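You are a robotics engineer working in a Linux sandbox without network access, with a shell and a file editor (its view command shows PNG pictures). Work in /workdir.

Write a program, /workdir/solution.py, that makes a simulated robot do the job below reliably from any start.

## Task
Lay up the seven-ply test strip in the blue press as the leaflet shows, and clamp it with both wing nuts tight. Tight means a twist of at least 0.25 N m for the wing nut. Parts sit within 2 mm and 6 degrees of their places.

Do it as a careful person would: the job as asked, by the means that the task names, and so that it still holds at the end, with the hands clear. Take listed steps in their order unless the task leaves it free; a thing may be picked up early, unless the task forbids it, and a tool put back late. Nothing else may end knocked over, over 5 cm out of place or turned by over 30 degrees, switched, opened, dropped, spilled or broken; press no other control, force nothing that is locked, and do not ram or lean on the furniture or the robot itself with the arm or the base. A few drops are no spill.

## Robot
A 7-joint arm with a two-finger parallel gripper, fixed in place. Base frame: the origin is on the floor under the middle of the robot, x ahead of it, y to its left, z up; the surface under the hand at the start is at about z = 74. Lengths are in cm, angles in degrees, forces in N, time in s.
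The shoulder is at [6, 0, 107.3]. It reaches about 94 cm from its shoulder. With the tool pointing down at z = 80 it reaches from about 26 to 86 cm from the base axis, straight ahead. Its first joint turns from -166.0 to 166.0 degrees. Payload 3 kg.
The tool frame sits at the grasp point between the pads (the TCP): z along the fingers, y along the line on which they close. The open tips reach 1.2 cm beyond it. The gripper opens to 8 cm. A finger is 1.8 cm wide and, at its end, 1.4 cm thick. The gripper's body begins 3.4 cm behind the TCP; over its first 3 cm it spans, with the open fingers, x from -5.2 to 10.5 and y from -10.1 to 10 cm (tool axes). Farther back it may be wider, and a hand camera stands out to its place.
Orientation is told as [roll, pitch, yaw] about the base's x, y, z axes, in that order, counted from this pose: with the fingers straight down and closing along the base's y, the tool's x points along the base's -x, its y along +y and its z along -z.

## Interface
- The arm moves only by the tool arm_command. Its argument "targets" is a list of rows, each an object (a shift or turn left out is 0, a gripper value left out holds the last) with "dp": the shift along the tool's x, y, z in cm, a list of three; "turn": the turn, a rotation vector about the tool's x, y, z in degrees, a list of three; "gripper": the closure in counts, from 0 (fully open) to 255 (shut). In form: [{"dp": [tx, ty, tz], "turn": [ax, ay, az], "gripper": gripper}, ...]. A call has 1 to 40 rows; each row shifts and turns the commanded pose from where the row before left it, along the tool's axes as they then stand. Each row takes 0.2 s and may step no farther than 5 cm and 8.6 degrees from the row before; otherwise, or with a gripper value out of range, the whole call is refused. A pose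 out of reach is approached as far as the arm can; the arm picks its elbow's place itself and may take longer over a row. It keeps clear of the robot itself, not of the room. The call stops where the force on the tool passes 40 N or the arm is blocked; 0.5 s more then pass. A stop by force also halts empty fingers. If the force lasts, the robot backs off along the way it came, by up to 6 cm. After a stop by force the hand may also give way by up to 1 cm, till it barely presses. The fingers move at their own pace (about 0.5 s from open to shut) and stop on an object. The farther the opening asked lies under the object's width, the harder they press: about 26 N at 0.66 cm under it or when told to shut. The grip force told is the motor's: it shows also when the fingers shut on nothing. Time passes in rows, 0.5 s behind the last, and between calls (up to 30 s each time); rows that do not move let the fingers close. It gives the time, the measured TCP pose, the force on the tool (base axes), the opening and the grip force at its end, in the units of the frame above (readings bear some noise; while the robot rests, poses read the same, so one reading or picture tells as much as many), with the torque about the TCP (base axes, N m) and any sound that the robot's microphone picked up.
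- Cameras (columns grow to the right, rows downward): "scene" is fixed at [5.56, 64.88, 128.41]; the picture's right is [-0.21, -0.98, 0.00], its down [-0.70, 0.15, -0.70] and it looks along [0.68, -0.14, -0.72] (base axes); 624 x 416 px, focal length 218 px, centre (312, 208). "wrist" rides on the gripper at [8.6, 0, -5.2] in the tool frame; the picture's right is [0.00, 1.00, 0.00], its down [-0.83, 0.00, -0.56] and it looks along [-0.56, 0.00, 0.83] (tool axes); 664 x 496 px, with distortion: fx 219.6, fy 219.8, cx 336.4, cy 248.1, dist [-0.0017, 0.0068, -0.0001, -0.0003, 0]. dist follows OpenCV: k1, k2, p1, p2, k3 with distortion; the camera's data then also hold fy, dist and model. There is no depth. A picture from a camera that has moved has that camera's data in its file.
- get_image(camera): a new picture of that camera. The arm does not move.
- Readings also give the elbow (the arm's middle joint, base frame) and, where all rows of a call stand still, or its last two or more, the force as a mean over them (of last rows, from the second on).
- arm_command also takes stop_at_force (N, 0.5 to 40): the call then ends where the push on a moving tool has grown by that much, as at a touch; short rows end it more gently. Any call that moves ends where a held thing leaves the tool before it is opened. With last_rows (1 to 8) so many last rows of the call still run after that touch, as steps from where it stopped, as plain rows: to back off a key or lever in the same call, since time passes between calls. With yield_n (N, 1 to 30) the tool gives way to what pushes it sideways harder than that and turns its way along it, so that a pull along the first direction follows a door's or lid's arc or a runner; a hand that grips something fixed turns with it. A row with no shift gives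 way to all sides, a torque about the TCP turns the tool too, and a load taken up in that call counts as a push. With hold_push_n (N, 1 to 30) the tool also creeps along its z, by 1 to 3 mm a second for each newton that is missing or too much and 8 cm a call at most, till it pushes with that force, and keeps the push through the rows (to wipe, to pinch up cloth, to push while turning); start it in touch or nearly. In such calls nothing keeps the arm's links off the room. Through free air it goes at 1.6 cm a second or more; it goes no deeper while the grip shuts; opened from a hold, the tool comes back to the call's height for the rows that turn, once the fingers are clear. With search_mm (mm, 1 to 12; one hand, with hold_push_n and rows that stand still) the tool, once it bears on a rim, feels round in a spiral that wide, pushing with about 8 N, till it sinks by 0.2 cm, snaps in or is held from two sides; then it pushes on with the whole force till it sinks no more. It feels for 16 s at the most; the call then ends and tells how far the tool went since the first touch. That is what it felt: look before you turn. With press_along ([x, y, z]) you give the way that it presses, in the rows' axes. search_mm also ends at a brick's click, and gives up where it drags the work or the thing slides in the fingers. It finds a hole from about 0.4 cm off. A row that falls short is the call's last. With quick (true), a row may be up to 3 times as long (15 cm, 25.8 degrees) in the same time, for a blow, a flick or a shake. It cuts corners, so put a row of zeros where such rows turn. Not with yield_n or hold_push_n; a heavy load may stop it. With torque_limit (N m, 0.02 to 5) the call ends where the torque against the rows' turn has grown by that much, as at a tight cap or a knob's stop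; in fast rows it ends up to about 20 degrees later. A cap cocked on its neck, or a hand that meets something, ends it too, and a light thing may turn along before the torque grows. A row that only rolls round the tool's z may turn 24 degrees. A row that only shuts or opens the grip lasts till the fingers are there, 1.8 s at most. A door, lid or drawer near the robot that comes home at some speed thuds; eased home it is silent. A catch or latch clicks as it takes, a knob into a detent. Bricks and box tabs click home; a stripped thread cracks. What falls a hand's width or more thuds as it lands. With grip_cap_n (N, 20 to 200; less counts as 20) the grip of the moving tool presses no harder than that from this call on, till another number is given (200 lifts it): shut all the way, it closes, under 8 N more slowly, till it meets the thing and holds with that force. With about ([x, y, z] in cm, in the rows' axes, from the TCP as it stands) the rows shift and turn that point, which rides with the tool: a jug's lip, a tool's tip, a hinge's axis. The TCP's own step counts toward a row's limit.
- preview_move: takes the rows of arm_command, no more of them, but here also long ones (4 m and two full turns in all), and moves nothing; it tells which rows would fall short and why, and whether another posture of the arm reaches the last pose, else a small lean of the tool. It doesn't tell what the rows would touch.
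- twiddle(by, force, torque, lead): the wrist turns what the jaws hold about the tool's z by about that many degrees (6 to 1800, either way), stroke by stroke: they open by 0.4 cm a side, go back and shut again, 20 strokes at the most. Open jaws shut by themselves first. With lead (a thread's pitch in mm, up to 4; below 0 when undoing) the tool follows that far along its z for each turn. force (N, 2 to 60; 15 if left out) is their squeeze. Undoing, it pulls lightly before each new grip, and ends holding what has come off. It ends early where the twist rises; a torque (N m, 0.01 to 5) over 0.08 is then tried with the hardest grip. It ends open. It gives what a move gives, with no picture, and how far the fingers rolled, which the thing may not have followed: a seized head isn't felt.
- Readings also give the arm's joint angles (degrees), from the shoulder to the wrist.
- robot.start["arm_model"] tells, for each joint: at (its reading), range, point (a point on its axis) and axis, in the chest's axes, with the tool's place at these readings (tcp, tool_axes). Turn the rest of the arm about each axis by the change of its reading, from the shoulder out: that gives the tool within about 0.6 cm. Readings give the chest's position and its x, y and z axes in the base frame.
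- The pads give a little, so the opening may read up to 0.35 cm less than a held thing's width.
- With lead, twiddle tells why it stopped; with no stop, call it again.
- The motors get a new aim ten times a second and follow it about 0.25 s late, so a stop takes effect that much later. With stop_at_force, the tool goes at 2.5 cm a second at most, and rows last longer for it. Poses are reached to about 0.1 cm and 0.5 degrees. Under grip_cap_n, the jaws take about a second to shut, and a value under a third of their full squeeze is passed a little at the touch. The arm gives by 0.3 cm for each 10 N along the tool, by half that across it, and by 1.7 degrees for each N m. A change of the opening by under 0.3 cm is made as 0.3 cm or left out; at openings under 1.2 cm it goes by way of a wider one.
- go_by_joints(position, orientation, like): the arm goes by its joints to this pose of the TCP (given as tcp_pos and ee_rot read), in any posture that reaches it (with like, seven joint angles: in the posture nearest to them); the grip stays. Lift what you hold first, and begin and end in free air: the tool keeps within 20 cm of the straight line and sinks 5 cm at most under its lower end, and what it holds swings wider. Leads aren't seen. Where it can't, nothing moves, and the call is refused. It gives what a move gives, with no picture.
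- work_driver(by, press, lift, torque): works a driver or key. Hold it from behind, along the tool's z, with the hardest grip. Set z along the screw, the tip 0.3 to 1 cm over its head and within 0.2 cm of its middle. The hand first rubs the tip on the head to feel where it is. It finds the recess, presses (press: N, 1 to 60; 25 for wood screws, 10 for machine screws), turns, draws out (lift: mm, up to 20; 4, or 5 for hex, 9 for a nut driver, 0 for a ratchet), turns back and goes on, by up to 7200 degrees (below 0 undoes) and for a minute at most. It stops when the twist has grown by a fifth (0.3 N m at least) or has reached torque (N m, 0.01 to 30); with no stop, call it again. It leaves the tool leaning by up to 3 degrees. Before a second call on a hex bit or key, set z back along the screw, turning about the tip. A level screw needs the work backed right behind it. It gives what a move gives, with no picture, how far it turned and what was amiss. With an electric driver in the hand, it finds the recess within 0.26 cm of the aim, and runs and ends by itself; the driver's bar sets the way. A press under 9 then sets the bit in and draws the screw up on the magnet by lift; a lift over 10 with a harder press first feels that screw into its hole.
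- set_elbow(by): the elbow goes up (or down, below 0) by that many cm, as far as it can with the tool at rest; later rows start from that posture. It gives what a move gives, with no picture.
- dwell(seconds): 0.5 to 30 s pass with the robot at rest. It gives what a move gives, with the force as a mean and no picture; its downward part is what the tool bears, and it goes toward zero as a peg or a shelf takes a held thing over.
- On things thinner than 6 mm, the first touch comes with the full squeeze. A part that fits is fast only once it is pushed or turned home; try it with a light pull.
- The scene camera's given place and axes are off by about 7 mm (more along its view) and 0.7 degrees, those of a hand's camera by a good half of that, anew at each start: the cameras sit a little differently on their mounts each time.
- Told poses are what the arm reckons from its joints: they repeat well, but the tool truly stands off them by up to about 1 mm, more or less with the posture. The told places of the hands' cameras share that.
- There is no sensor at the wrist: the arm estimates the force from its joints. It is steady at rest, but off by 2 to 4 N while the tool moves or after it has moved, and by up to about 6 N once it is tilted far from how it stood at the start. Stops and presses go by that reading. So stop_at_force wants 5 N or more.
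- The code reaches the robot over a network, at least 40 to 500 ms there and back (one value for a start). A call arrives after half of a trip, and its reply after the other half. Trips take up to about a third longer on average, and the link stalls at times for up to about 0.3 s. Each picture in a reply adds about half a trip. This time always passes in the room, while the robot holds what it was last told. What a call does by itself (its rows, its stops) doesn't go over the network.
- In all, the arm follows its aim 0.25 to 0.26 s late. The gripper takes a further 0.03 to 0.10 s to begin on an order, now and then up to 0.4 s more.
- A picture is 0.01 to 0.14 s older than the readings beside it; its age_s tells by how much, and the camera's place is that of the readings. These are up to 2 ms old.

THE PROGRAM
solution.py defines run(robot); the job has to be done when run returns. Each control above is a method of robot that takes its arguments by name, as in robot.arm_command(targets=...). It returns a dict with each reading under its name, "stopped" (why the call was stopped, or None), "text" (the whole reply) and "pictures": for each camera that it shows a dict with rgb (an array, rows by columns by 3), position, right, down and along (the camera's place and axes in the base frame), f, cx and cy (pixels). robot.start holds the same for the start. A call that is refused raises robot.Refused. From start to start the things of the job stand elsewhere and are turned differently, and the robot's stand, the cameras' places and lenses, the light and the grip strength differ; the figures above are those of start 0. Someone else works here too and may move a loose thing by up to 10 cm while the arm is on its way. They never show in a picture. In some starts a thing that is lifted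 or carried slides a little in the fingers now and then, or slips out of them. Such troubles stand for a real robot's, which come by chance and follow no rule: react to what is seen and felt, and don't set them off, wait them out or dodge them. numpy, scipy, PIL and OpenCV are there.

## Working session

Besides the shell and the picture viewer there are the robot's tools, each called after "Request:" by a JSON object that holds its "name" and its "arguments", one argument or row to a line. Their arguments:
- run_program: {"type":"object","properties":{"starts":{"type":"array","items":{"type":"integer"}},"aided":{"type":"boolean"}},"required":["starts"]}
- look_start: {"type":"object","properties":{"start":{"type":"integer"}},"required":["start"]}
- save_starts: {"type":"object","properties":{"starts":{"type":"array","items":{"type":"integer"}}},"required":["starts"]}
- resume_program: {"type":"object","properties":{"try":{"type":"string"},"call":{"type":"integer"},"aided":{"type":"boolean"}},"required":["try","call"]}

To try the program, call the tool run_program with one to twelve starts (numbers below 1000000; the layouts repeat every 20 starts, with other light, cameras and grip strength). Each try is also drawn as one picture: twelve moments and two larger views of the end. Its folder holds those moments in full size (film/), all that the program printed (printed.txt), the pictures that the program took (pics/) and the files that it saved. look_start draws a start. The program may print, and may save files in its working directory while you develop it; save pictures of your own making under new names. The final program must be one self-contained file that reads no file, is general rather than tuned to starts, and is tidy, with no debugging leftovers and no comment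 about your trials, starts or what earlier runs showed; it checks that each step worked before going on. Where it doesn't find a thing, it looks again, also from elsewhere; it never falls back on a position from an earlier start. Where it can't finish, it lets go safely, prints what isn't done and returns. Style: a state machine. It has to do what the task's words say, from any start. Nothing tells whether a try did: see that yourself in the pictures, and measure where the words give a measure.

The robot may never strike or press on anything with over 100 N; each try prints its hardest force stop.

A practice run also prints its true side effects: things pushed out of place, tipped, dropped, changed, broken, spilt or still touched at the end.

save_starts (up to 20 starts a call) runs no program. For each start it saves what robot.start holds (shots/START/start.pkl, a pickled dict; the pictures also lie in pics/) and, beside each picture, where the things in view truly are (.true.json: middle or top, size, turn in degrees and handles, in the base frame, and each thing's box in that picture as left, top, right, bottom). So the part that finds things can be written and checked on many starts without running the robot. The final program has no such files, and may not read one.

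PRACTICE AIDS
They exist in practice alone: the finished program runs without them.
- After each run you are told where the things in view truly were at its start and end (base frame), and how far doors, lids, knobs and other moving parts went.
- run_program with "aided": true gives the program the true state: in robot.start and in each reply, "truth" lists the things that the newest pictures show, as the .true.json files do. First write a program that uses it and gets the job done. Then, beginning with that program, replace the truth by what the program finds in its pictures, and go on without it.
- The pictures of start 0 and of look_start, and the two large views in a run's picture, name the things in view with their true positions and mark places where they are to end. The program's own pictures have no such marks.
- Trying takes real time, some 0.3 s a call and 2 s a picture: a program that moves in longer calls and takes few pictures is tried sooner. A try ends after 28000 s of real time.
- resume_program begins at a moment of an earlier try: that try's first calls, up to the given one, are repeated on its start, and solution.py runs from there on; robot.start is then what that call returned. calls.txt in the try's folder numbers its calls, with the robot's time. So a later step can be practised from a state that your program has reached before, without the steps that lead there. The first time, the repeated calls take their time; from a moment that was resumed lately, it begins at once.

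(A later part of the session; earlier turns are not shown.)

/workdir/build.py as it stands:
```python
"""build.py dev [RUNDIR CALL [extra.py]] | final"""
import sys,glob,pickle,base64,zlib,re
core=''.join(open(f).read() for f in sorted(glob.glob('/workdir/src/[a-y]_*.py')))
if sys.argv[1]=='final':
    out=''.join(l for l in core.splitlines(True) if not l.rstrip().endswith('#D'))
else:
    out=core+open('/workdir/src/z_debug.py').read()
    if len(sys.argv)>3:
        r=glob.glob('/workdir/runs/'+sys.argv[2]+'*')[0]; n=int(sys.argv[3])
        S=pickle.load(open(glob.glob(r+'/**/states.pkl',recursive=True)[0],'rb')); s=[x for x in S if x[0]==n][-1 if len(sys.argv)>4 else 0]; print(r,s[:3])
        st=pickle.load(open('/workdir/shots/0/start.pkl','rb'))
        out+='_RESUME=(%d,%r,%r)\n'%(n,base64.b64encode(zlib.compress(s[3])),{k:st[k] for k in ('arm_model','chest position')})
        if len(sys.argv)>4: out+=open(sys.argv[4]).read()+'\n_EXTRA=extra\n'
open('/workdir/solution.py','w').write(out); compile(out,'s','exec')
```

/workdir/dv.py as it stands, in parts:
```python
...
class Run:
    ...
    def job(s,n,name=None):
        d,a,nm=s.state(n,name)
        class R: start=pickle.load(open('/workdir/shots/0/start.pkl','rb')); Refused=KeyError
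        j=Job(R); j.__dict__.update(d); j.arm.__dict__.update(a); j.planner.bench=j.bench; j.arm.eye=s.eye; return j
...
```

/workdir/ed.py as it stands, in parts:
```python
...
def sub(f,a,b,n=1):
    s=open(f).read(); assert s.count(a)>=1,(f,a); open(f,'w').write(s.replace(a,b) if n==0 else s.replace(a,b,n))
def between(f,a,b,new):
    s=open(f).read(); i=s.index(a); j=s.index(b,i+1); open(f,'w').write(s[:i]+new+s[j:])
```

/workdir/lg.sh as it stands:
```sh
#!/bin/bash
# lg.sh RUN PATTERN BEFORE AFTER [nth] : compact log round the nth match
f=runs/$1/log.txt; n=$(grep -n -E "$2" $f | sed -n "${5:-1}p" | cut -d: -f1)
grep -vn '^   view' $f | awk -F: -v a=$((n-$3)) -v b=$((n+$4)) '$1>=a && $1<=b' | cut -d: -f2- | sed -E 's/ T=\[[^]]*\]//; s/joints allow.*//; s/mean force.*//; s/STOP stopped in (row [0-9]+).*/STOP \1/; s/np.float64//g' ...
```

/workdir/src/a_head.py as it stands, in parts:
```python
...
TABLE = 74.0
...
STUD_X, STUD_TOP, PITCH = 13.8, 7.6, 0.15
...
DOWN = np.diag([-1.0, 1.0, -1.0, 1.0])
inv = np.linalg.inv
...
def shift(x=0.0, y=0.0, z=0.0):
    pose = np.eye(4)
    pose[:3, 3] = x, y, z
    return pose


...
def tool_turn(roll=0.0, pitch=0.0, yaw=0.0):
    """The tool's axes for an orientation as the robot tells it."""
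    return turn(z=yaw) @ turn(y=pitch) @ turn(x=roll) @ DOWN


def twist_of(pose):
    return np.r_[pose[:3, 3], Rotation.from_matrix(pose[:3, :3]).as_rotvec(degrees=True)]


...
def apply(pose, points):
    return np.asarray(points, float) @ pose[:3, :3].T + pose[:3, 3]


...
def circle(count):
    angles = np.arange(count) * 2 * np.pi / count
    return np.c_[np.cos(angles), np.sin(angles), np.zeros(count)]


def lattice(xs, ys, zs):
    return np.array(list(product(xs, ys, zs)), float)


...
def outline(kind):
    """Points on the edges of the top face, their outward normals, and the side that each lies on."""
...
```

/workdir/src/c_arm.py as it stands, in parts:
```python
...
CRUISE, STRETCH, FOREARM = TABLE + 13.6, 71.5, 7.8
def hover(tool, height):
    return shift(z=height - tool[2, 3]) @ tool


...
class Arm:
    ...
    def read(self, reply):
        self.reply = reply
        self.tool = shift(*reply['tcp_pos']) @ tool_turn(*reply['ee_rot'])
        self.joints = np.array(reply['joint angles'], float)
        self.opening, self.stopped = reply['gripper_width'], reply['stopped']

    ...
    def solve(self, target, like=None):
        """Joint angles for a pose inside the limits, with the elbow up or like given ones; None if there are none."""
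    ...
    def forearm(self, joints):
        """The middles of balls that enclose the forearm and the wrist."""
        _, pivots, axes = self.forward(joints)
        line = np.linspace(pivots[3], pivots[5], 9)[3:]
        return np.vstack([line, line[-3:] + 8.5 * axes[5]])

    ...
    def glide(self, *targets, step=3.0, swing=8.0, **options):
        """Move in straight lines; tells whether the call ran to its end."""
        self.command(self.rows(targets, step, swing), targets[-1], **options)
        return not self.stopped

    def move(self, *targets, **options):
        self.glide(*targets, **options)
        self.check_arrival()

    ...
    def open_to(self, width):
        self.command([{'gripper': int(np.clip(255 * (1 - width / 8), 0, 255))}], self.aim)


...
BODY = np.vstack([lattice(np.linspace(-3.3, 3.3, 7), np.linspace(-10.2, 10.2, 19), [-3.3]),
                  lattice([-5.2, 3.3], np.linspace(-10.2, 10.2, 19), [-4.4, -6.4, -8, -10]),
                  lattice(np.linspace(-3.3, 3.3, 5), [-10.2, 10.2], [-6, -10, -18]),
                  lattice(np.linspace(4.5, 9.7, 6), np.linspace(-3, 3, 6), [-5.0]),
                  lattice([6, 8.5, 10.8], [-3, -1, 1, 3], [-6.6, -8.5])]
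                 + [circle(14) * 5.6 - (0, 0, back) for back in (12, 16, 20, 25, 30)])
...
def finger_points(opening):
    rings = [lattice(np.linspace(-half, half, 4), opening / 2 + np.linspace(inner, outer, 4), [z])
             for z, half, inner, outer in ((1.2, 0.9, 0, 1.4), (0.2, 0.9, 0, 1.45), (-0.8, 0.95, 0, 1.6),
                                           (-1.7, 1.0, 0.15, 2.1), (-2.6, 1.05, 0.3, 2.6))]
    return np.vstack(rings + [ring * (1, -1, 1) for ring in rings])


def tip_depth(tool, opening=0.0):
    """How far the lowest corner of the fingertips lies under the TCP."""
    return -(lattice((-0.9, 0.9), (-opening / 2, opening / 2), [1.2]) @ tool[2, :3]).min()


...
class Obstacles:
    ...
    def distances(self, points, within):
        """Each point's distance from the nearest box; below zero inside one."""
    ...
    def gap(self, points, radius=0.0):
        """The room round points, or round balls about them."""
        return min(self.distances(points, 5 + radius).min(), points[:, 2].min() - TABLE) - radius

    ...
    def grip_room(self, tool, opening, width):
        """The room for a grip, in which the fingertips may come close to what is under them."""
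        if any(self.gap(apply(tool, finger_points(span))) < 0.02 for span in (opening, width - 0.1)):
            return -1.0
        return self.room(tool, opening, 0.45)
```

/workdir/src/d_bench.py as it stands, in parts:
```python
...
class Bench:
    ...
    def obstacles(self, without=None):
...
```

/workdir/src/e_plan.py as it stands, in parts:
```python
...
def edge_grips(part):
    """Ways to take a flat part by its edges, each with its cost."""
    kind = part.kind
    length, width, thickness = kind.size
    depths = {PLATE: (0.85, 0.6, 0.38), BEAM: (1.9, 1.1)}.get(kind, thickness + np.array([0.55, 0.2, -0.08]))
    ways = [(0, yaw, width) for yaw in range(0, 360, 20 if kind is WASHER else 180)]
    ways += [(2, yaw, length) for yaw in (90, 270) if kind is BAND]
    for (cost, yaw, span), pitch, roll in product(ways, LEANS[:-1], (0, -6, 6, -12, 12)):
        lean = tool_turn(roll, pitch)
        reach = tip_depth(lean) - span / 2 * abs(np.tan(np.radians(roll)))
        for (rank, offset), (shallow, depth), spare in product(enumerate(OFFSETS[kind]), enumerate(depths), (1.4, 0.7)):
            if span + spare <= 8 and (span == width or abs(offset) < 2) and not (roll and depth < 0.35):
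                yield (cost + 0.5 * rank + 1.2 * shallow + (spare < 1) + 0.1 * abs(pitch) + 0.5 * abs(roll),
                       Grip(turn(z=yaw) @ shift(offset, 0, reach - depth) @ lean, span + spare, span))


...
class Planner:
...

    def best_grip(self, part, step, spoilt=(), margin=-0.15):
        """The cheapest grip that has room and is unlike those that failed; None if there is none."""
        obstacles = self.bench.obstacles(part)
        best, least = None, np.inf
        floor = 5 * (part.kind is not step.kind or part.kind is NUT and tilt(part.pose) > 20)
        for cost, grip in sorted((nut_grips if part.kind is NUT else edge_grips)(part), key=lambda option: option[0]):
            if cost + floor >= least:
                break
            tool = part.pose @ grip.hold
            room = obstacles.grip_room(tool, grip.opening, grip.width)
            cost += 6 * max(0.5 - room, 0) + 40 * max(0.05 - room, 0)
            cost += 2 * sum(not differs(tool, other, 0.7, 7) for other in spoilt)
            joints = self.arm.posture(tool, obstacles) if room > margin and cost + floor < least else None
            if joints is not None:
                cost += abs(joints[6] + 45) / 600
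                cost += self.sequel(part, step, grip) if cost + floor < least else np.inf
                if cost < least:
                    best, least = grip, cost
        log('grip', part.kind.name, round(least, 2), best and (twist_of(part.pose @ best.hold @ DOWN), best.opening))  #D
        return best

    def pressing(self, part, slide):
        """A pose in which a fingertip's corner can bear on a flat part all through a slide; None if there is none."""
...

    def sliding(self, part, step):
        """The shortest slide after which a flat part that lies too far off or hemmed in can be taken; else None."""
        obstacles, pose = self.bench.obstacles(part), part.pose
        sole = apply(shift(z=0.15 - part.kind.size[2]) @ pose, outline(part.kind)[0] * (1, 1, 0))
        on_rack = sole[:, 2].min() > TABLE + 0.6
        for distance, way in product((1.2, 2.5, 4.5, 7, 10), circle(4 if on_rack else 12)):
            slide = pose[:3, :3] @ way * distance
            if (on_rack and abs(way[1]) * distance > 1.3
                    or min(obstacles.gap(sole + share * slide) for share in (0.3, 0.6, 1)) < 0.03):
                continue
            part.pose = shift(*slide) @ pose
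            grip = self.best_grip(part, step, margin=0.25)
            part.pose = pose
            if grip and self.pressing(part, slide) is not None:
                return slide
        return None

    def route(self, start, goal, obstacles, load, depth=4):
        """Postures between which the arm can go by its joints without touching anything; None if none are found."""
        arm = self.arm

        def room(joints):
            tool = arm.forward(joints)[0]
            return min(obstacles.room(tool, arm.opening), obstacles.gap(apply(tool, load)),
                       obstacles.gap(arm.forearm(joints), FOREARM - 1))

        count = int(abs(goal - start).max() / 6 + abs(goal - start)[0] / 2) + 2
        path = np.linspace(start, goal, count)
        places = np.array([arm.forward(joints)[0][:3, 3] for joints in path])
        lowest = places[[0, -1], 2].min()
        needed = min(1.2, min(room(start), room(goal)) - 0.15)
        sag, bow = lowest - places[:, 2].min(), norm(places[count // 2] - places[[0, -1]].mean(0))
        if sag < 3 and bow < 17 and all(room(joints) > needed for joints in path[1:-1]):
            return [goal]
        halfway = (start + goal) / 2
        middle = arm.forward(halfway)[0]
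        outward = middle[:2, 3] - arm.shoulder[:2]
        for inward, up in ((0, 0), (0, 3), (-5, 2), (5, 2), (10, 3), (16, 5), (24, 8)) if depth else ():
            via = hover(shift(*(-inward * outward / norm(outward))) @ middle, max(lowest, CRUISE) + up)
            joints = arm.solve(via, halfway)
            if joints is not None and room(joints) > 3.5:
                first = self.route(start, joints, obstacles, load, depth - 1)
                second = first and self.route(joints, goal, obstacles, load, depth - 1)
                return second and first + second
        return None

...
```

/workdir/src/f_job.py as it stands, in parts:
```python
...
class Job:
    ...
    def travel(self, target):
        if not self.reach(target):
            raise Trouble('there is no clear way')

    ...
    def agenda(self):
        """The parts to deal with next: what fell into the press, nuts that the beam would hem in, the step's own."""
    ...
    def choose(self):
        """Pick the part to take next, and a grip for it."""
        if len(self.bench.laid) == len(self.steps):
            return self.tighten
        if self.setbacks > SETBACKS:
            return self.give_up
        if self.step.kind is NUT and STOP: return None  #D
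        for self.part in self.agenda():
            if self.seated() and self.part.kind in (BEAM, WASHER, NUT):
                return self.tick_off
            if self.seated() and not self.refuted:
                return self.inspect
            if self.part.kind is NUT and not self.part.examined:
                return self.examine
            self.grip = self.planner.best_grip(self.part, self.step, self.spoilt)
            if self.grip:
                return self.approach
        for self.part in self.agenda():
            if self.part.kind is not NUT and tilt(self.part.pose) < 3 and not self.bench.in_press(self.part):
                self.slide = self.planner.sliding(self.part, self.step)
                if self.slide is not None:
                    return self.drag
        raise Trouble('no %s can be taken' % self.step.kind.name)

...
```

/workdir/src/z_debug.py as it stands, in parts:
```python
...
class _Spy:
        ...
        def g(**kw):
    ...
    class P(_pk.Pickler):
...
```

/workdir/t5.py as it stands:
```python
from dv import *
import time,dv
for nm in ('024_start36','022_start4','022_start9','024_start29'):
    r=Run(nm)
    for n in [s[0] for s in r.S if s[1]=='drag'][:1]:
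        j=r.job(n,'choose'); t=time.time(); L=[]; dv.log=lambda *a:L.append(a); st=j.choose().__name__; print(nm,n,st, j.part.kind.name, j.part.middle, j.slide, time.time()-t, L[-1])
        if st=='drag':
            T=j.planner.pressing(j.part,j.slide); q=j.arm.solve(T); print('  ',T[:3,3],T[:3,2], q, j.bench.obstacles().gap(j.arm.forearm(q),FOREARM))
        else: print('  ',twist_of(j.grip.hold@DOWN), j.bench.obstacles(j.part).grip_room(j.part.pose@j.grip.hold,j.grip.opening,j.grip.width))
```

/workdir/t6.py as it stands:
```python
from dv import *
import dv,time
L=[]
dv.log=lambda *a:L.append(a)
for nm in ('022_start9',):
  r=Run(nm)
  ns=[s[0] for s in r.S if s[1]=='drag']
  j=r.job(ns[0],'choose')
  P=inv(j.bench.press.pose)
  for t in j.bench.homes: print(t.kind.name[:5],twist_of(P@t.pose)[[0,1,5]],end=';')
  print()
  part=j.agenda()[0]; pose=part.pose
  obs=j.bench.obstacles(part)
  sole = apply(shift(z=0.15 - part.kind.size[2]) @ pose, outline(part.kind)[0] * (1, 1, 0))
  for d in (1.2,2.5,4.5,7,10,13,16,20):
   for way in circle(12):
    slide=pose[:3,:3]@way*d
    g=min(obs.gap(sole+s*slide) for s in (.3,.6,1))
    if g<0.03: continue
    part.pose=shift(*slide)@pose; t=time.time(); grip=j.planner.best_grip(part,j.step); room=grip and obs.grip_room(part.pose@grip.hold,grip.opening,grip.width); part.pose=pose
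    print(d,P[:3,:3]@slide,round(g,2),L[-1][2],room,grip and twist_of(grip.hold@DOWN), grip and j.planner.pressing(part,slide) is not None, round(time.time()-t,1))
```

View /workdir/v/m.png

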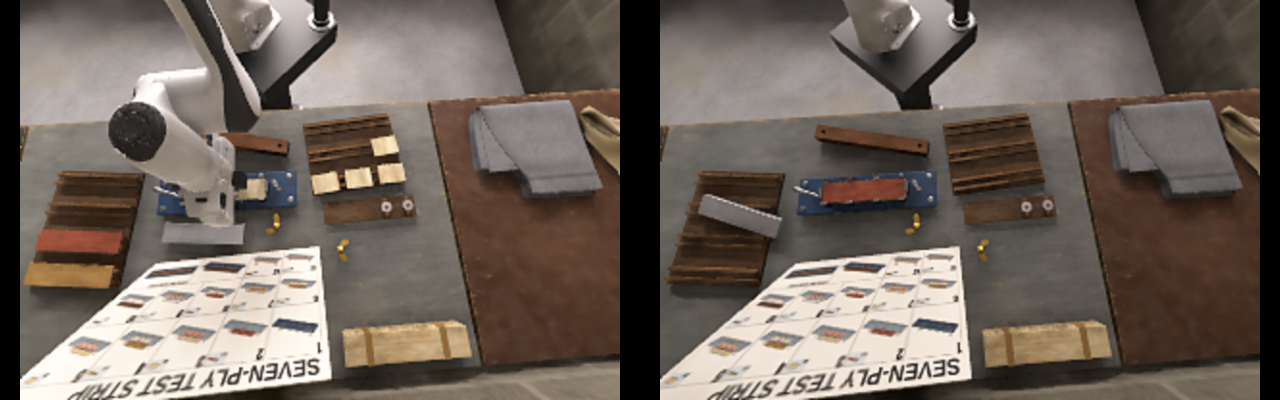

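```bash
cd /workdir && grep -n "^== " runs/024_start22/log.txt | head -6; cat > x2.py <<'E'
def extra(job):
    arm, press = job.arm, job.bench.press.pose
    arm.read(job.robot.dwell(seconds=0.5))
    def pose(x, y, d):
        T = press @ shift(13.8, 0, STUD_TOP) @ base
        return T @ shift(-x, -y, d)
    for sy in (1, -1):
        base = [tool_turn(yaw=a) for a in (90, 270) if (tool_turn(yaw=a)[0, 1] * sy) < 0][0]
        job.travel(hover(pose(0, 4 * sy, 0), CRUISE)); arm.open_to(0)
        for y, xs in ((4.5, np.arange(-6.5, 5.1, 1.0)), (7, np.arange(-4, 4.1, 0.5)), (9.3, np.arange(-3.5, 3.6, 0.5)), (10, [0]), (10.4, [0]), (10.8, [0])):
            if sy < 0 and y == 7: xs = xs[::2]
            out = []
            for x in xs:
                arm.move(hover(arm.aim, pose(x, y * sy, 2.6)[2, 3]), pose(x, y * sy, 2.6))
                free = arm.glide(pose(x, y * sy, 7.0), step=0.12, stop_at_force=6)
                p = apply(inv(arm.tool), apply(press, (13.8, 0, STUD_TOP)))
                out.append('%.1f:%s' % (x, 'free' if free else '%.2f' % -p[2]))
            print('y', y * sy, ' '.join(out))
        arm.move(hover(arm.aim, CRUISE))
E
```

```text
1:== survey [0 laid] after call 0 t=0 cpu=1
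37:== calibrate [0 laid] after call 11 t=11 cpu=13
62:== sound_bed [0 laid] after call 25 t=38 cpu=17
70:== take_stock [0 laid] after call 31 t=51 cpu=17
85:== choose [0 laid] after call 31 t=51 cpu=43
87:== approach [0 laid] after call 31 t=51 cpu=44
```

```bash
cd /workdir && sed -i 's/y \* sy, 7.0)/y * sy, 5.8)/' x2.py && python build.py dev 024_start22 31 x2.py
```

```text
/workdir/runs/024_start22 (31, 'approach', 0)
```

Request:
{"name": "resume_program", "arguments": {
  "try": "024_start22",
  "call": 31
}}

```text
start 22: the program ran to its end; ended at 538 s after 179 calls; force stops 0; side effects: none; picture: runs/027_start22/film.png
truly, at the start (base frame, cm): face veneer middle [66.1, 3.9, 75.9], turned -49.0 degrees; crossband middle [9.0, 53.5, 76.0], turned -48.0 degrees; crossband middle [15.4, 47.0, 76.0], turned -45.0 degrees; crossband middle [21.9, 40.4, 76.0], turned -46.0 degrees; core veneer middle [72.1, 9.5, 75.9], turned -47.0 degrees; crossband middle [14.9, 59.3, 76.0], turned -43.0 degrees; crossband middle [21.3, 52.8, 76.0], turned -45.0 degrees; crossband middle [27.8, 46.3, 76.0], turned -45.0 degrees; core veneer middle [84.3, 20.4, 75.9], turned -48.0 degrees; crossband middle [20.7, 65.2, 76.0], turned -48.0 degrees; crossband middle [27.2, 58.7, 76.0], turned -47.0 degrees; crossband middle [33.7, 52.1, 76.0], turned -44.0 degrees; face veneer middle [78.0, 15.1, 75.9], turned -48.0 degrees; pressure plate middle [37.8, 25.7, 74.5], turned -48.0 degrees; clamp beam middle [47.1, 28.0, 75.5], turned -39.0 degrees; thick washer middle [22.5, 76.0, 75.8], turned -46.0 degrees
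truly, at the end (base frame, cm): crossband middle [9.0, 53.5, 76.0], turned -48.0 degrees; crossband middle [15.4, 47.0, 76.0], turned -45.0 degrees; crossband middle [21.9, 40.4, 76.0], turned -46.0 degrees; crossband middle [14.9, 59.3, 76.0], turned -43.0 degrees; crossband middle [21.3, 52.8, 76.0], turned -45.0 degrees; crossband middle [27.8, 46.3, 76.0], turned -45.0 degrees; core veneer middle [84.3, 20.4, 75.9], turned -48.0 degrees; crossband middle [20.7, 65.2, 76.0], turned -48.0 degrees; crossband middle [27.2, 58.7, 76.0], turned -47.0 degrees; crossband middle [33.7, 52.1, 76.0], turned -44.0 degrees; face veneer middle [78.0, 15.1, 75.9], turned -48.0 degrees; pressure plate middle [37.8, 25.7, 74.5], turned -48.0 degrees; clamp beam middle [47.1, 28.0, 75.5], turned -39.0 degrees; thick washer middle [22.5, 76.0, 75.8], turned -46.0 degrees; thick washer middle [26.5, 71.8, 75.8], turned -46.0 degrees; wing nut middle [46.5, 63.6, 75.0], turned 124.0 degrees
y 4.5 -6.5:free -5.5:free -4.5:free -3.5:free -2.5:free -1.5:3.51 -0.5:3.51 0.5:3.52 1.5:3.52 2.5:free 3.5:free 4.5:free
y 7 -4.0:free -3.5:free -3.0:free -2.5:free -2.0:3.82 -1.5:3.50 -1.0:3.53 -0.5:3.50 0.0:3.52 0.5:3.50 1.0:3.54 1.5:3.51 2.0:3.57 2.5:free 3.0:free 3.5:free 4.0:free
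y 9.3 -3.5:free -3.0:free -2.5:free -2.0:4.09 -1.5:3.51 -1.0:3.53 -0.5:3.52 0.0:3.51 0.5:3.52 1.0:3.50 1.5:3.53 2.0:3.86 2.5:free 3.0:free 3.5:free
y 10 0.0:3.77
y 10.4 0.0:4.22
y 10.8 0.0:free
y -4.5 -6.5:free -5.5:free -4.5:free -3.5:free -2.5:free -1.5:3.51 -0.5:3.48 0.5:3.51 1.5:3.53 2.5:free 3.5:free 4.5:free
y -7 -4.0:free -3.0:free -2.0:3.55 -1.0:3.50 0.0:3.50 1.0:3.48 2.0:3.87 3.0:free 4.0:free
y -9.3 -3.5:free -3.0:free -2.5:free -2.0:3.72 -1.5:3.53 -1.0:3.51 -0.5:3.52 0.0:3.52 0.5:3.56 1.0:3.57 1.5:3.57 2.0:4.13 2.5:free 3.0:free 3.5:free
y -10 0.0:3.75
y -10.4 0.0:4.20
y -10.8 0.0:free
laid 0 t 537.6 []
```

```bash
cd /workdir && cat > x2.py <<'E'
def extra(job):
    arm, press = job.arm, job.bench.press.pose
    arm.read(job.robot.dwell(seconds=0.5))
    def pose(x, y, d):
        T = press @ shift(13.8, 0, STUD_TOP) @ base
        return T @ shift(-x, -y, d)
    def scan(y, xs, deep):
        out = []
        for x in xs:
            arm.move(hover(arm.aim, pose(x, y, 2.6)[2, 3]), pose(x, y, 2.6))
            d = deep if abs(apply(inv(press), pose(x, y, 0)[:3, 3])[0]) > 20.2 else 5.9
            free = arm.glide(pose(x, y, d), step=0.15, stop_at_force=6)
            p = apply(inv(arm.tool), apply(press, (13.8, 0, STUD_TOP)))
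            out.append('%.1f:%s' % (x, 'free%.1f' % d if free else '%.2f' % -p[2]))
        print('y', y, ' '.join(out))
    for sx, xs in ((-1, (-3, -4, -5, -6)), (1, (3, 4.5, 6.5, 8, 9.5, 11))):
        base = [tool_turn(yaw=a) for a in (0, 180) if (tool_turn(yaw=a)[0, 0] * sx) < 0][0]
        job.travel(hover(pose(4 * sx, 0, 0), CRUISE)); arm.open_to(0)
        for y in (0, 2, 3.2, -3.2):
            scan(y, xs, 8.0)
        arm.move(hover(arm.aim, CRUISE))
    base = [tool_turn(yaw=a) for a in (90, 270) if (tool_turn(yaw=a)[0, 1]) < 0][0]
    job.travel(hover(pose(0, 4, 0), CRUISE))
    for y in (6.6, 9.3):
        scan(y, (-5, -4, -3.2, -2.6, 2.6, 3.2, 4), 8.0)
    scan(10.8, [0], 8.0)
    arm.move(hover(arm.aim, CRUISE))
E
python build.py dev 024_start22 31 x2.py
```

```text
/workdir/runs/024_start22 (31, 'approach', 0)
```

Request:
{"name": "resume_program", "arguments": {
  "try": "024_start22",
  "call": 31
}}

```text
start 22: the program ran to its end; ended at 471 s after 119 calls; force stops 0; side effects: none; picture: runs/028_start22/film.png
truly, at the start (base frame, cm): face veneer middle [66.1, 3.9, 75.9], turned -49.0 degrees; crossband middle [9.0, 53.5, 76.0], turned -48.0 degrees; crossband middle [15.4, 47.0, 76.0], turned -45.0 degrees; crossband middle [21.9, 40.4, 76.0], turned -46.0 degrees; core veneer middle [72.1, 9.5, 75.9], turned -47.0 degrees; crossband middle [14.9, 59.3, 76.0], turned -43.0 degrees; crossband middle [21.3, 52.8, 76.0], turned -45.0 degrees; crossband middle [27.8, 46.3, 76.0], turned -45.0 degrees; core veneer middle [84.3, 20.4, 75.9], turned -48.0 degrees; crossband middle [20.7, 65.2, 76.0], turned -48.0 degrees; crossband middle [27.2, 58.7, 76.0], turned -47.0 degrees; crossband middle [33.7, 52.1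, 76.0], turned -44.0 degrees; face veneer middle [78.0, 15.1, 75.9], turned -48.0 degrees; pressure plate middle [37.8, 25.7, 74.5], turned -48.0 degrees; clamp beam middle [47.1, 28.0, 75.5], turned -39.0 degrees; thick washer middle [22.5, 76.0, 75.8], turned -46.0 degrees
truly, at the end (base frame, cm): crossband middle [8.9, 53.5, 76.0], turned -48.0 degrees; crossband middle [15.4, 46.9, 76.0], turned -46.0 degrees; crossband middle [21.8, 40.4, 76.0], turned -47.0 degrees; crossband middle [14.8, 59.3, 76.0], turned -43.0 degrees; crossband middle [21.3, 52.8, 76.0], turned -45.0 degrees; crossband middle [27.7, 46.2, 76.0], turned -45.0 degrees; core veneer middle [84.3, 20.4, 75.9], turned -48.0 degrees; crossband middle [20.7, 65.1, 76.0], turned -48.0 degrees; crossband middle [27.2, 58.6, 76.0], turned -47.0 degrees; crossband middle [34.3, 52.8, 76.0], turned -45.0 degrees; face veneer middle [78.0, 15.1, 75.9], turned -48.0 degrees; pressure plate middle [37.8, 25.7, 74.5], turned -48.0 degrees; clamp beam middle [47.1, 28.0, 75.5], turned -39.0 degrees; thick washer middle [22.5, 76.0, 75.8], turned -46.0 degrees; thick washer middle [26.5, 71.8, 75.8], turned -46.0 degrees; wing nut middle [46.5, 63.6, 75.0], turned 124.0 degrees
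y 0 -3.0:4.60 -4.0:4.60 -5.0:4.60 -6.0:free5.9
y 2 -3.0:4.61 -4.0:4.60 -5.0:4.59 -6.0:free5.9
y 3.2 -3.0:free5.9 -4.0:free5.9 -5.0:free5.9 -6.0:free5.9
y -3.2 -3.0:free5.9 -4.0:5.89 -5.0:free5.9 -6.0:free5.9
y 0 3.0:free5.9 4.5:free5.9 6.5:6.09 8.0:5.81 9.5:5.01 11.0:6.10
y 2 3.0:free5.9 4.5:free5.9 6.5:free8.0 8.0:free8.0 9.5:free8.0 11.0:free8.0
y 3.2 3.0:free5.9 4.5:free5.9 6.5:free8.0 8.0:free8.0 9.5:free8.0 11.0:free8.0
y -3.2 3.0:free5.9 4.5:free5.9 6.5:6.06 8.0:6.00 9.5:6.06 11.0:6.06
y 6.6 -5.0:free8.0 -4.0:free8.0 -3.2:free8.0 -2.6:free8.0 2.6:6.05 3.2:6.06 4.0:6.04
y 9.3 -5.0:free8.0 -4.0:free8.0 -3.2:free8.0 -2.6:free8.0 2.6:5.95 3.2:6.06 4.0:6.04
y 10.8 0.0:7.38
laid 0 t 470.9 []
```

```bash
cd /workdir && cat > e1.py <<'E'
from ed import *
between(C,"BODY = np.vstack(","\n\n@lru_cache(256)",'''BODY = np.vstack([lattice(np.linspace(-1.7, 1.7, 4), np.linspace(-9.9, 9.9, 23), [-3.4]),
                  lattice([-2.15, 2.15], np.linspace(-10.2, 10.2, 19), [-4.2, -6, -8, -10]),
                  lattice([-1, 0, 1], [-10.2, 10.2], [-4.2, -6, -8, -10, -18]),
                  lattice([-3.2, -4.2, -5.2], np.linspace(-2.7, 2.7, 6), [-4.5, -6.4, -8.5]),
                  lattice(np.linspace(4.5, 9.7, 6), np.linspace(-3, 3, 6), [-5.0]),
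                  lattice([6, 8.5, 10.8], [-3, -1, 1, 3], [-6.6, -8.5])]
                 + [circle(14) * 5.6 - (0, 0, back) for back in (12, 16, 20, 25, 30)])
''')
E
cat ed.py; python e1.py; grep -n -A10 "^BODY" src/c_arm.py; python t5.py 2>&1 | cut -c1-250
```

```text
A='/workdir/src/a_head.py'; B='/workdir/src/b_vision.py'; C='/workdir/src/c_arm.py'; D='/workdir/src/d_bench.py'; E='/workdir/src/e_plan.py'; J='/workdir/src/f_job.py'; Z='/workdir/src/z_debug.py'
def sub(f,a,b,n=1):
    s=open(f).read(); assert s.count(a)>=1,(f,a); open(f,'w').write(s.replace(a,b) if n==0 else s.replace(a,b,n))
def between(f,a,b,new):
    s=open(f).read(); i=s.index(a); j=s.index(b,i+1); open(f,'w').write(s[:i]+new+s[j:])
168:BODY = np.vstack([lattice(np.linspace(-1.7, 1.7, 4), np.linspace(-9.9, 9.9, 23), [-3.4]),
169-                  lattice([-2.15, 2.15], np.linspace(-10.2, 10.2, 19), [-4.2, -6, -8, -10]),
170-                  lattice([-1, 0, 1], [-10.2, 10.2], [-4.2, -6, -8, -10, -18]),
171-                  lattice([-3.2, -4.2, -5.2], np.linspace(-2.7, 2.7, 6), [-4.5, -6.4, -8.5]),
172-                  lattice(np.linspace(4.5, 9.7, 6), np.linspace(-3, 3, 6), [-5.0]),
173-                  lattice([6, 8.5, 10.8], [-3, -1, 1, 3], [-6.6, -8.5])]
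174-                 + [circle(14) * 5.6 - (0, 0, back) for back in (12, 16, 20, 25, 30)])
175-
176-
177-@lru_cache(256)
178-def finger_points(opening):
024_start36 431 drag core veneer [ 77.53 -51.09  76.12] [ 0.87  4.42 -0.  ] 21.197305917739868 ('grip', 'core veneer', np.float64(24.1), (array([ 80.18, -37.65,  76.35, -15.61,  -1.6 ,  79.26]), 6.6))
   [ 78.53 -47.99  77.76] [ 0.46 -0.14 -0.87] [-34.11  79.39   0.    41.9   16.03  31.82 -43.76] 3.1703080141921207
022_start4 212 drag core veneer [87.9  19.84 76.08] [-2.17  3.94 -0.  ] 22.773685693740845 ('grip', 'core veneer', np.float64(21.87), (array([ 81.3 ,  31.85,  76.7 , -20.31,   3.57, 118.6 ]), 6.6))
   [88.89 19.   77.68] [ 0.33  0.03 -0.94] [ 13.22  76.05   0.    44.84  -4.02  39.7  -12.85] 5.000000000000001
Traceback (most recent call last):
  File "/workdir/t5.py", line 6, in <module>
    j=r.job(n,'choose'); t=time.time(); L=[]; dv.log=lambda *a:L.append(a); st=j.choose().__name__; print(nm,n,st, j.part.kind.name, j.part.middle, j.slide, time.time()-t, L[-1])
                                                                               ~~~~~~~~^^
  File "/workdir/src/f_job.py", line 272, in choose
    raise Trouble('no %s can be taken' % self.step.kind.name)
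dv.Trouble: no pressure plate can be taken
```

```bash
cd /workdir && cat > t7.py <<'E'
from dv import *
import dv,time
dv.log=lambda *a:None
r=Run('022_start9')
ns=[s[0] for s in r.S if s[1]=='drag']
j=r.job(ns[0],'choose')
part=j.agenda()[0]; pose=part.pose
obs=j.bench.obstacles(part); P=inv(j.bench.press.pose)
for dx,dy in ((0,0),(0,.6),(0,-.5)):
  L=[]
  pose=j.bench.press.pose@shift(dx,dy)@P@part.pose
  for off,roll,pitch,depth,spare in product((-2.8,-1.5,-.7,0,.7,1.3,2.8),(0,-3,-6,-9,-12,-15,-18),(0,-8,8),(.85,.6,.38),(1.4,.7)):
    lean=tool_turn(roll,pitch); reach=tip_depth(lean)-2.6*abs(np.tan(np.radians(roll)))
    tool=pose@shift(off,0,reach-depth)@lean
    f=min(obs.gap(apply(tool, finger_points(span))) for span in (5.2+spare,5.1))
    f2=obs.gap(apply(shift(z=.45)@tool, finger_points(5.2+spare)))
    B=apply(tool,BODY); d=obs.distances(B,5); b=d.min()
    L.append((round(min(f+.3,b-.3,f2),2),round(f,2),round(f2,2),round(b,2),apply(P,B[d.argmin()]),off,roll,pitch,depth,spare))
  L.sort(key=lambda x:-x[0])
  print(dx,dy)
  for l in L[:7]: print(*l)
E
python t7.py
```

```text
0 0
-0.45 0.22 0.45 -0.15 [-9.55 -2.81  2.78] -2.8 -3 -8 0.38 1.4
-0.45 0.24 0.69 -0.15 [-9.55 -2.81  2.78] -2.8 -3 -8 0.38 0.7
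-0.49 -0.0 0.45 -0.19 [ -9.06 -20.01   3.78] -2.8 -3 -8 0.6 1.4
-0.49 0.02 0.47 -0.19 [ -9.06 -20.01   3.78] -2.8 -3 -8 0.6 0.7
-0.52 0.22 0.57 -0.22 [ -7.77 -20.13   4.  ] -1.5 -3 -8 0.38 1.4
-0.52 0.24 0.69 -0.22 [ -7.77 -20.13   4.  ] -1.5 -3 -8 0.38 0.7
-0.59 -0.17 0.28 -0.29 [-9.99  0.08  1.96] -2.8 -6 0 0.38 1.4
0 0.6
-0.09 0.05 0.05 0.21 [ -6.97 -19.61   4.  ] -0.7 -3 -8 0.38 1.4
-0.09 0.24 0.4 0.21 [ -6.97 -19.61   4.  ] -0.7 -3 -8 0.38 0.7
-0.16 0.11 0.11 0.14 [ -6.28 -19.67   4.  ] 0 -3 -8 0.38 1.4
-0.16 0.24 0.46 0.14 [ -6.28 -19.67   4.  ] 0 -3 -8 0.38 0.7
-0.21 -0.16 -0.08 0.09 [ -7.98 -19.51   3.53] -2.8 -3 8 0.38 1.4
-0.21 0.18 0.19 0.09 [ -7.98 -19.51   3.53] -2.8 -3 8 0.38 0.7
-0.22 -0.17 -0.11 0.08 [ -9.01 -19.6    3.63] -2.8 0 -8 0.38 1.4
0 -0.5
-0.64 -0.16 0.29 -0.34 [-9.48 -3.17  2.25] -2.8 -6 -8 0.38 1.4
-0.64 -0.13 0.32 -0.34 [-9.48 -3.17  2.25] -2.8 -6 -8 0.38 0.7
-0.66 -0.17 0.28 -0.36 [ -8.48 -20.34   4.05] -2.8 -6 0 0.38 1.4
-0.66 -0.13 0.32 -0.36 [ -8.48 -20.34   4.05] -2.8 -6 0 0.38 0.7
-0.74 -0.16 0.29 -0.44 [-9.01 -0.51  1.81] -1.5 -6 -8 0.38 1.4
-0.74 -0.13 0.32 -0.44 [-9.01 -0.51  1.81] -1.5 -6 -8 0.38 0.7
-0.74 -0.16 0.29 -0.44 [-8.21 -0.59  1.81] -0.7 -6 -8 0.38 1.4
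```

```bash
cd /workdir && sed -i 's/for d in (1.2,2.5,4.5,7,10,13,16,20)/for d in (0.7,4.5,6,7,8,8.5,9)/' t6.py && python t6.py 2>&1 | tail -n +2 | grep -v inf | cut -c1-600
```

```text
7 [-6.97  0.67 -0.  ] 0.13 9.45 0.05181315892847743 [ -2.8    0.     0.86 -37.42   0.   176.07] True 3.6
8 [-7.96  0.76 -0.  ] 0.13 10.29 0.013975557560282681 [ -1.5    0.     1.08   0.   -24.     0.  ] True 2.2
8.5 [-8.46  0.81 -0.  ] 0.13 7.3 0.07298886450198944 [ -1.5    0.     0.86   0.   -24.     0.  ] True 2.0
```

```bash
cd /workdir && cat > e1.py <<'E'
from ed import *
sub(E,"LEANS[:-1], (0, -6, 6, -12, 12)):","LEANS[:-1], (0, -3, 3, -6, 6, -12, 12)):")
sub(E,'''    def best_grip(self, part, step, spoilt=(), margin=-0.15):
        """The cheapest grip that has room and is unlike those that failed; None if there is none."""
        obstacles = self.bench.obstacles(part)
        best, least = None, np.inf
''','''    def best_grip(self, part, step, spoilt=(), least=np.inf):
        """The cheapest grip that has room and is unlike those that failed, or None, and its cost."""
        obstacles, best = self.bench.obstacles(part), None
''')
sub(E,"if room > margin and cost","if room > -0.15 and cost")
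sub(E,'''best.opening))  #D
        return best
''','''best.opening))  #D
        return best, least
''')
between(E,"    def sliding(","    def route(",'''    def sliding(self, part, step):
        """The best slide after which a flat part that lies too far off or hemmed in can be taken; else None."""
        obstacles, pose = self.bench.obstacles(part), part.pose
        sole = apply(shift(z=0.15 - part.kind.size[2]) @ pose, outline(part.kind)[0] * (1, 1, 0))
        on_rack = sole[:, 2].min() > TABLE + 0.6
        best, least = None, np.inf
        for distance, way in product((1.2, 2.5, 4.5, 6.5, 8.5), circle(4 if on_rack else 12)):
            slide = pose[:3, :3] @ way * distance
            if (on_rack and abs(way[1]) * distance > 1.3
                    or min(obstacles.gap(sole + share * slide) for share in (0.3, 0.6, 1)) < 0.03):
                continue
            part.pose = shift(*slide) @ pose
            grip, cost = self.best_grip(part, step, least=least - distance / 2)
            part.pose = pose
            if grip and self.pressing(part, slide) is not None:
                best, least = slide, cost + distance / 2
        return best

''')
sub(J,"self.grip = self.planner.best_grip(self.part, self.step, self.spoilt)","self.grip, _ = self.planner.best_grip(self.part, self.step, self.spoilt)")
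E
python e1.py; cat > t5.py <<'E'
from dv import *
import time,dv
for nm in ('024_start36','022_start4','022_start9','024_start29'):
    r=Run(nm)
    for n in [s[0] for s in r.S if s[1]=='drag'][:1]:
        j=r.job(n,'choose'); t=time.time(); L=[]; dv.log=lambda *a:L.append(a); st=j.choose().__name__; print(nm,n,st, j.part.kind.name, j.part.middle, j.slide, time.time()-t)
        if st=='drag':
            T=j.planner.pressing(j.part,j.slide); q=j.arm.solve(T); print('  ',T[:3,3],T[:3,2], q, j.bench.obstacles().gap(j.arm.forearm(q),FOREARM))
            p=j.part.pose
            for f in (1,.85,.7):
                j.part.pose=shift(*(f*j.slide))@p; g,c=j.planner.best_grip(j.part,j.step); print('  ',f,c,g and twist_of(g.hold@DOWN), g and j.bench.obstacles(j.part).grip_room(j.part.pose@g.hold,g.opening,g.width))
        else: print('  ',twist_of(j.grip.hold@DOWN), j.bench.obstacles(j.part).grip_room(j.part.pose@j.grip.hold,j.grip.opening,j.grip.width))
E
python t5.py 2>&1 | cut -c1-250
```

```text
024_start36 431 drag core veneer [ 77.53 -51.09  76.12] [ 0.87  4.42 -0.  ] 64.20223355293274
   [ 78.53 -47.99  77.76] [ 0.46 -0.14 -0.87] [-34.11  79.39   0.    41.9   16.03  31.82 -43.76] 3.1703080141921207
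   1 24.09513665245173 [  9.2    0.     0.23 -11.98   7.97   0.84] 0.5366882037630631
   0.85 24.427122122392944 [  9.2    0.     0.23 -11.98   7.97   0.84] 0.4448552085480433
   0.7 28.202744315411366 [  9.2    0.     0.42 -11.69  31.88   3.35] 0.20881213605756752
022_start4 212 drag core veneer [87.9  19.84 76.08] [-4.1   7.45 -0.  ] 62.717689990997314
   [88.89 19.   77.68] [ 0.33  0.03 -0.94] [ 13.22  76.05   0.    44.84  -4.02  39.7  -12.85] 5.000000000000001
   1 5.873802576000439 [ 6.6   0.    0.18 -5.99  7.99  0.42] 0.9154482470533623
   0.85 18.86548977361778 [ 6.6   0.    0.62 -5.96 15.99  0.84] 1.2801420026591472
   0.7 19.865858247452692 [ 7.6   0.    0.62 -5.96 15.99  0.84] 1.2802216906611221
022_start9 348 drag pressure plate [57.51 40.09 74.98] [ 5.42 -6.55 -0.  ] 56.110217571258545
   [56.24 40.33 76.58] [-0.27 -0.2  -0.94] [ 38.51  52.06   0.    82.71   1.1   64.84 -20.87] 5.000000000000001
   1 7.298982276454547 [ -1.5    0.     0.86   0.   -24.     0.  ] 0.07298886450198944
   0.85 9.309248427052802 [ -2.8    0.     0.86 -37.42   0.   176.07] 0.07563582769868199
   0.7 inf None None
024_start29 411 drag pressure plate [57.65 39.8  74.96] [ 5.39 -6.58 -0.01] 52.731128454208374
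   [56.38 40.03 76.55] [-0.27 -0.2  -0.94] [ 38.24  52.02   0.    82.88   1.    64.72 -21.07] 5.000000000000001
   1 7.261149581536444 [ -1.5    0.     0.86   0.   -24.     0.  ] 0.07929974182474808
   0.85 9.301836067259549 [ -2.8    0.     0.86 -37.42   0.   176.07] 0.07686296568273576
   0.7 inf None None
```

```bash
cd /workdir && W=200 ./lg.sh 024_start32 'thread has not caught' 10 14 | grep -v view; grep -h -B1 "^  pulled" runs/024_start*/log.txt | grep -v '^--' | cut -c1-150 | head -24
```

```text
   #501 arm t=843 p=[55.26, 34.48, 85.56] r=[0.1, 0.1, -134.9] F=[0.5, -0.1, -2.1] w=5.33 g=30  
   #502 arm t=844 p=[55.24, 34.44, 85.59] r=[0.1, 0.1, -134.9] F=[0.8, 0.5, -1.9] w=5.33 g=30  
   #503 arm t=845 p=[55.22, 34.45, 85.59] r=[0.1, 0.1, -134.8] F=[1.0, 0.5, -2.5] w=5.33 g=30  
   #504 arm t=846 p=[55.22, 34.45, 85.58] r=[0.1, 0.1, -134.8] F=[0.8, 0.4, -0.5] w=5.33 g=30  
   #505 arm t=847 p=[55.23, 34.45, 85.58] r=[0.1, 0.1, -134.8] F=[1.0, -0.2, -0.5] w=5.33 g=30  
   #506 arm t=850 p=[55.28, 34.38, 84.88] r=[0.1, 0.1, -134.9] F=[0.3, -0.6, 0.3] w=5.33 g=30 STOP row 9
  touch [-0.02  0.01  0.75 -0.2   0.1  -0.03]
   #507 arm t=858 p=[55.44, 34.38, 84.77] r=[0.0, 0.1, -44.8] F=[-1.0, -3.0, 4.0] w=5.33 g=30  
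  first [-0.03  0.04  0.64 -0.16 -0.16 90.07]
   #508 arm t=861 p=[55.44, 34.38, 84.78] r=[0.0, 0.0, -44.8] F=[3.6, -0.4, -9.0] w=5.33 g=30  
  TROUBLE the thread has not caught
== recover [18 laid] after call 508 t=861 cpu=82
   #509 dwe t=862 p=[55.44, 34.38, 84.78] r=[0.0, 0.0, -44.8] F=[3.6, -0.4, -9.1] w=5.33 g=30  
   #510 arm t=863 p=[55.32, 34.46, 85.81] r=[-0.1, 0.1, -44.7] F=[1.0, 1.0, -1.3] w=5.33 g=30 STOP row 2
  TROUBLE the move was stopped: stopped in row 2: the force on the tool passed its limit at 40 N (the readings are from after the stop); the commanded pose is now the measured one
== recover [18 laid] after call 510 t=863 cpu=82
   #511 dwe t=864 p=[55.32, 34.46, 85.81] r=[-0.1, 0.1, -44.7] F=[0.7, 1.0, -0.3] w=5.33 g=30  
   #512 arm t=866 p=[55.35, 34.48, 86.97] r=[0.1, 0.0, -44.7] F=[-0.6, -2.0, 9.0] w=3.44 g=1 STOP row 2
  TROUBLE the move was stopped: stopped in row 2: the force on the tool passed its limit at 40 N (the readings are from after the stop); the commanded pose is now the measured one
== recover [18 laid] after call 512 t=866 cpu=82
   #513 dwe t=867 p=[55.31, 34.5, 86.52] r=[-0.2, -0.1, -44.7] F=[1.1, 0.1, -0.6] w=0.00 g=22  
   #514 arm t=868 p=[55.3, 34.49, 87.13] r=[-0.2, -0.1, -44.7] F=[0.2, 0.5, -1.4] w=0.00 g=21  
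== search [18 laid] after call 514 t=868 cpu=82
   #515 arm t=869 p=[55.3, 34.49, 87.11] r=[-0.2, -0.1, -44.7] F=[0.3, 0.5, -1.4] w=8.00 g=0  
   #516 go_ t=871 p=[55.25, 34.54, 92.03] r=[0.0, -0.2, -15.1] F=[-0.5, 0.4, -1.2] w=8.00 g=0  stops so far: 2, the hardest at 40 N
   #528 arm t=858 p=[42.97, 46.83, 84.81] r=[-0.1, 0.3, -44.9] F=[-4.1, -0.9, 2.0] T=[0.04, -0.15, -0.2] w=1.92 g=38 STOP stopped in row 13: the force
  pulled [   0.07    0.04    0.74   -0.      0.16 -179.8 ]
   #641 arm t=1097 p=[62.48, 27.28, 84.77] r=[-0.1, 0.2, -45.0] F=[-6.3, 1.1, 1.5] T=[-0.31, -0.11, -0.13] w=1.92 g=38 STOP stopped in row 11: the for
  pulled [   0.08    0.03    0.6     0.     -0.16 -179.96]
   #451 arm t=735 p=[35.95, 46.84, 84.92] r=[0.0, -0.1, -15.2] F=[1.0, -0.9, 1.0] T=[0.24, -0.44, -0.15] w=5.32 g=44 STOP stopped in row 11: the force
  pulled [ -0.06  -0.05   0.75   0.17   0.04 119.94]
   #498 arm t=821 p=[55.43, 27.28, 84.78] r=[-0.1, -0.6, -45.2] F=[0.5, -2.3, 2.2] T=[0.06, -0.11, 0.0] w=5.32 g=43 STOP stopped in row 9: the force o
  pulled [-0.12 -0.05  0.65  0.55  0.23 90.03]
   #463 arm t=779 p=[28.7, 53.94, 84.86] r=[-0.1, -0.2, -15.0] F=[-0.9, -2.1, -0.3] T=[-0.25, 0.0, 0.12] w=5.33 g=35 STOP stopped in row 15: the force
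  pulled [ -0.13   0.09   0.79   0.48  -0.14 120.11]
   #536 arm t=902 p=[48.27, 34.39, 84.75] r=[0.2, 0.5, -44.8] F=[-0.6, 2.9, -1.4] T=[-0.46, -0.01, -0.04] w=5.33 g=35 STOP stopped in row 12: the forc
  pulled [-0.05  0.04  0.67 -0.31 -0.16 90.02]
   #517 arm t=890 p=[35.64, 53.98, 84.76] r=[0.2, 0.6, -15.2] F=[-0.9, 1.2, 2.4] T=[0.24, 0.2, 0.07] w=5.32 g=43 STOP stopped in row 13: the force on 
  pulled [  0.1    0.17   0.56  -0.35  -0.36 119.89]
   #588 arm t=1013 p=[55.2, 34.55, 84.62] r=[0.1, 0.2, -45.2] F=[2.1, 1.6, 1.2] T=[0.1, 0.44, -0.01] w=5.32 g=43 STOP stopped in row 11: the force on 
  pulled [ 0.13  0.08  0.45 -0.24 -0.08 89.84]
   #465 arm t=831 p=[36.04, 46.87, 84.94] r=[0.0, -0.4, -15.1] F=[-1.2, 5.0, -3.3] T=[0.0, -0.27, -0.16] w=5.34 g=32 STOP stopped in row 14: the force
  pulled [  0.13  -0.04   0.76   0.12   0.21 120.27]
   #518 arm t=938 p=[55.53, 27.26, 84.96] r=[0.0, -0.4, -45.3] F=[-0.7, 2.0, -2.5] T=[-0.22, -0.09, -0.05] w=5.34 g=33 STOP stopped in row 14: the for
  pulled [ 0.09 -0.13  0.82  0.31  0.16 89.93]
   #452 arm t=768 p=[35.94, 53.94, 84.9] r=[0.0, 0.3, -14.9] F=[-2.3, -2.9, 0.5] T=[-0.02, -0.03, -0.07] w=5.33 g=30 STOP stopped in row 2: the force 
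  pulled [ -0.02   0.06   0.73  -0.02  -0.27 120.17]
   #475 arm t=896 p=[39.46, 43.28, 84.95] r=[0.2, -0.2, -45.4] F=[4.0, 4.0, 0.6] T=[-0.14, -0.08, 0.01] w=5.34 g=22 STOP stopped in row 8: the force o
  pulled [-0.12 -0.12  0.89  0.24  0.39 89.7 ]
```

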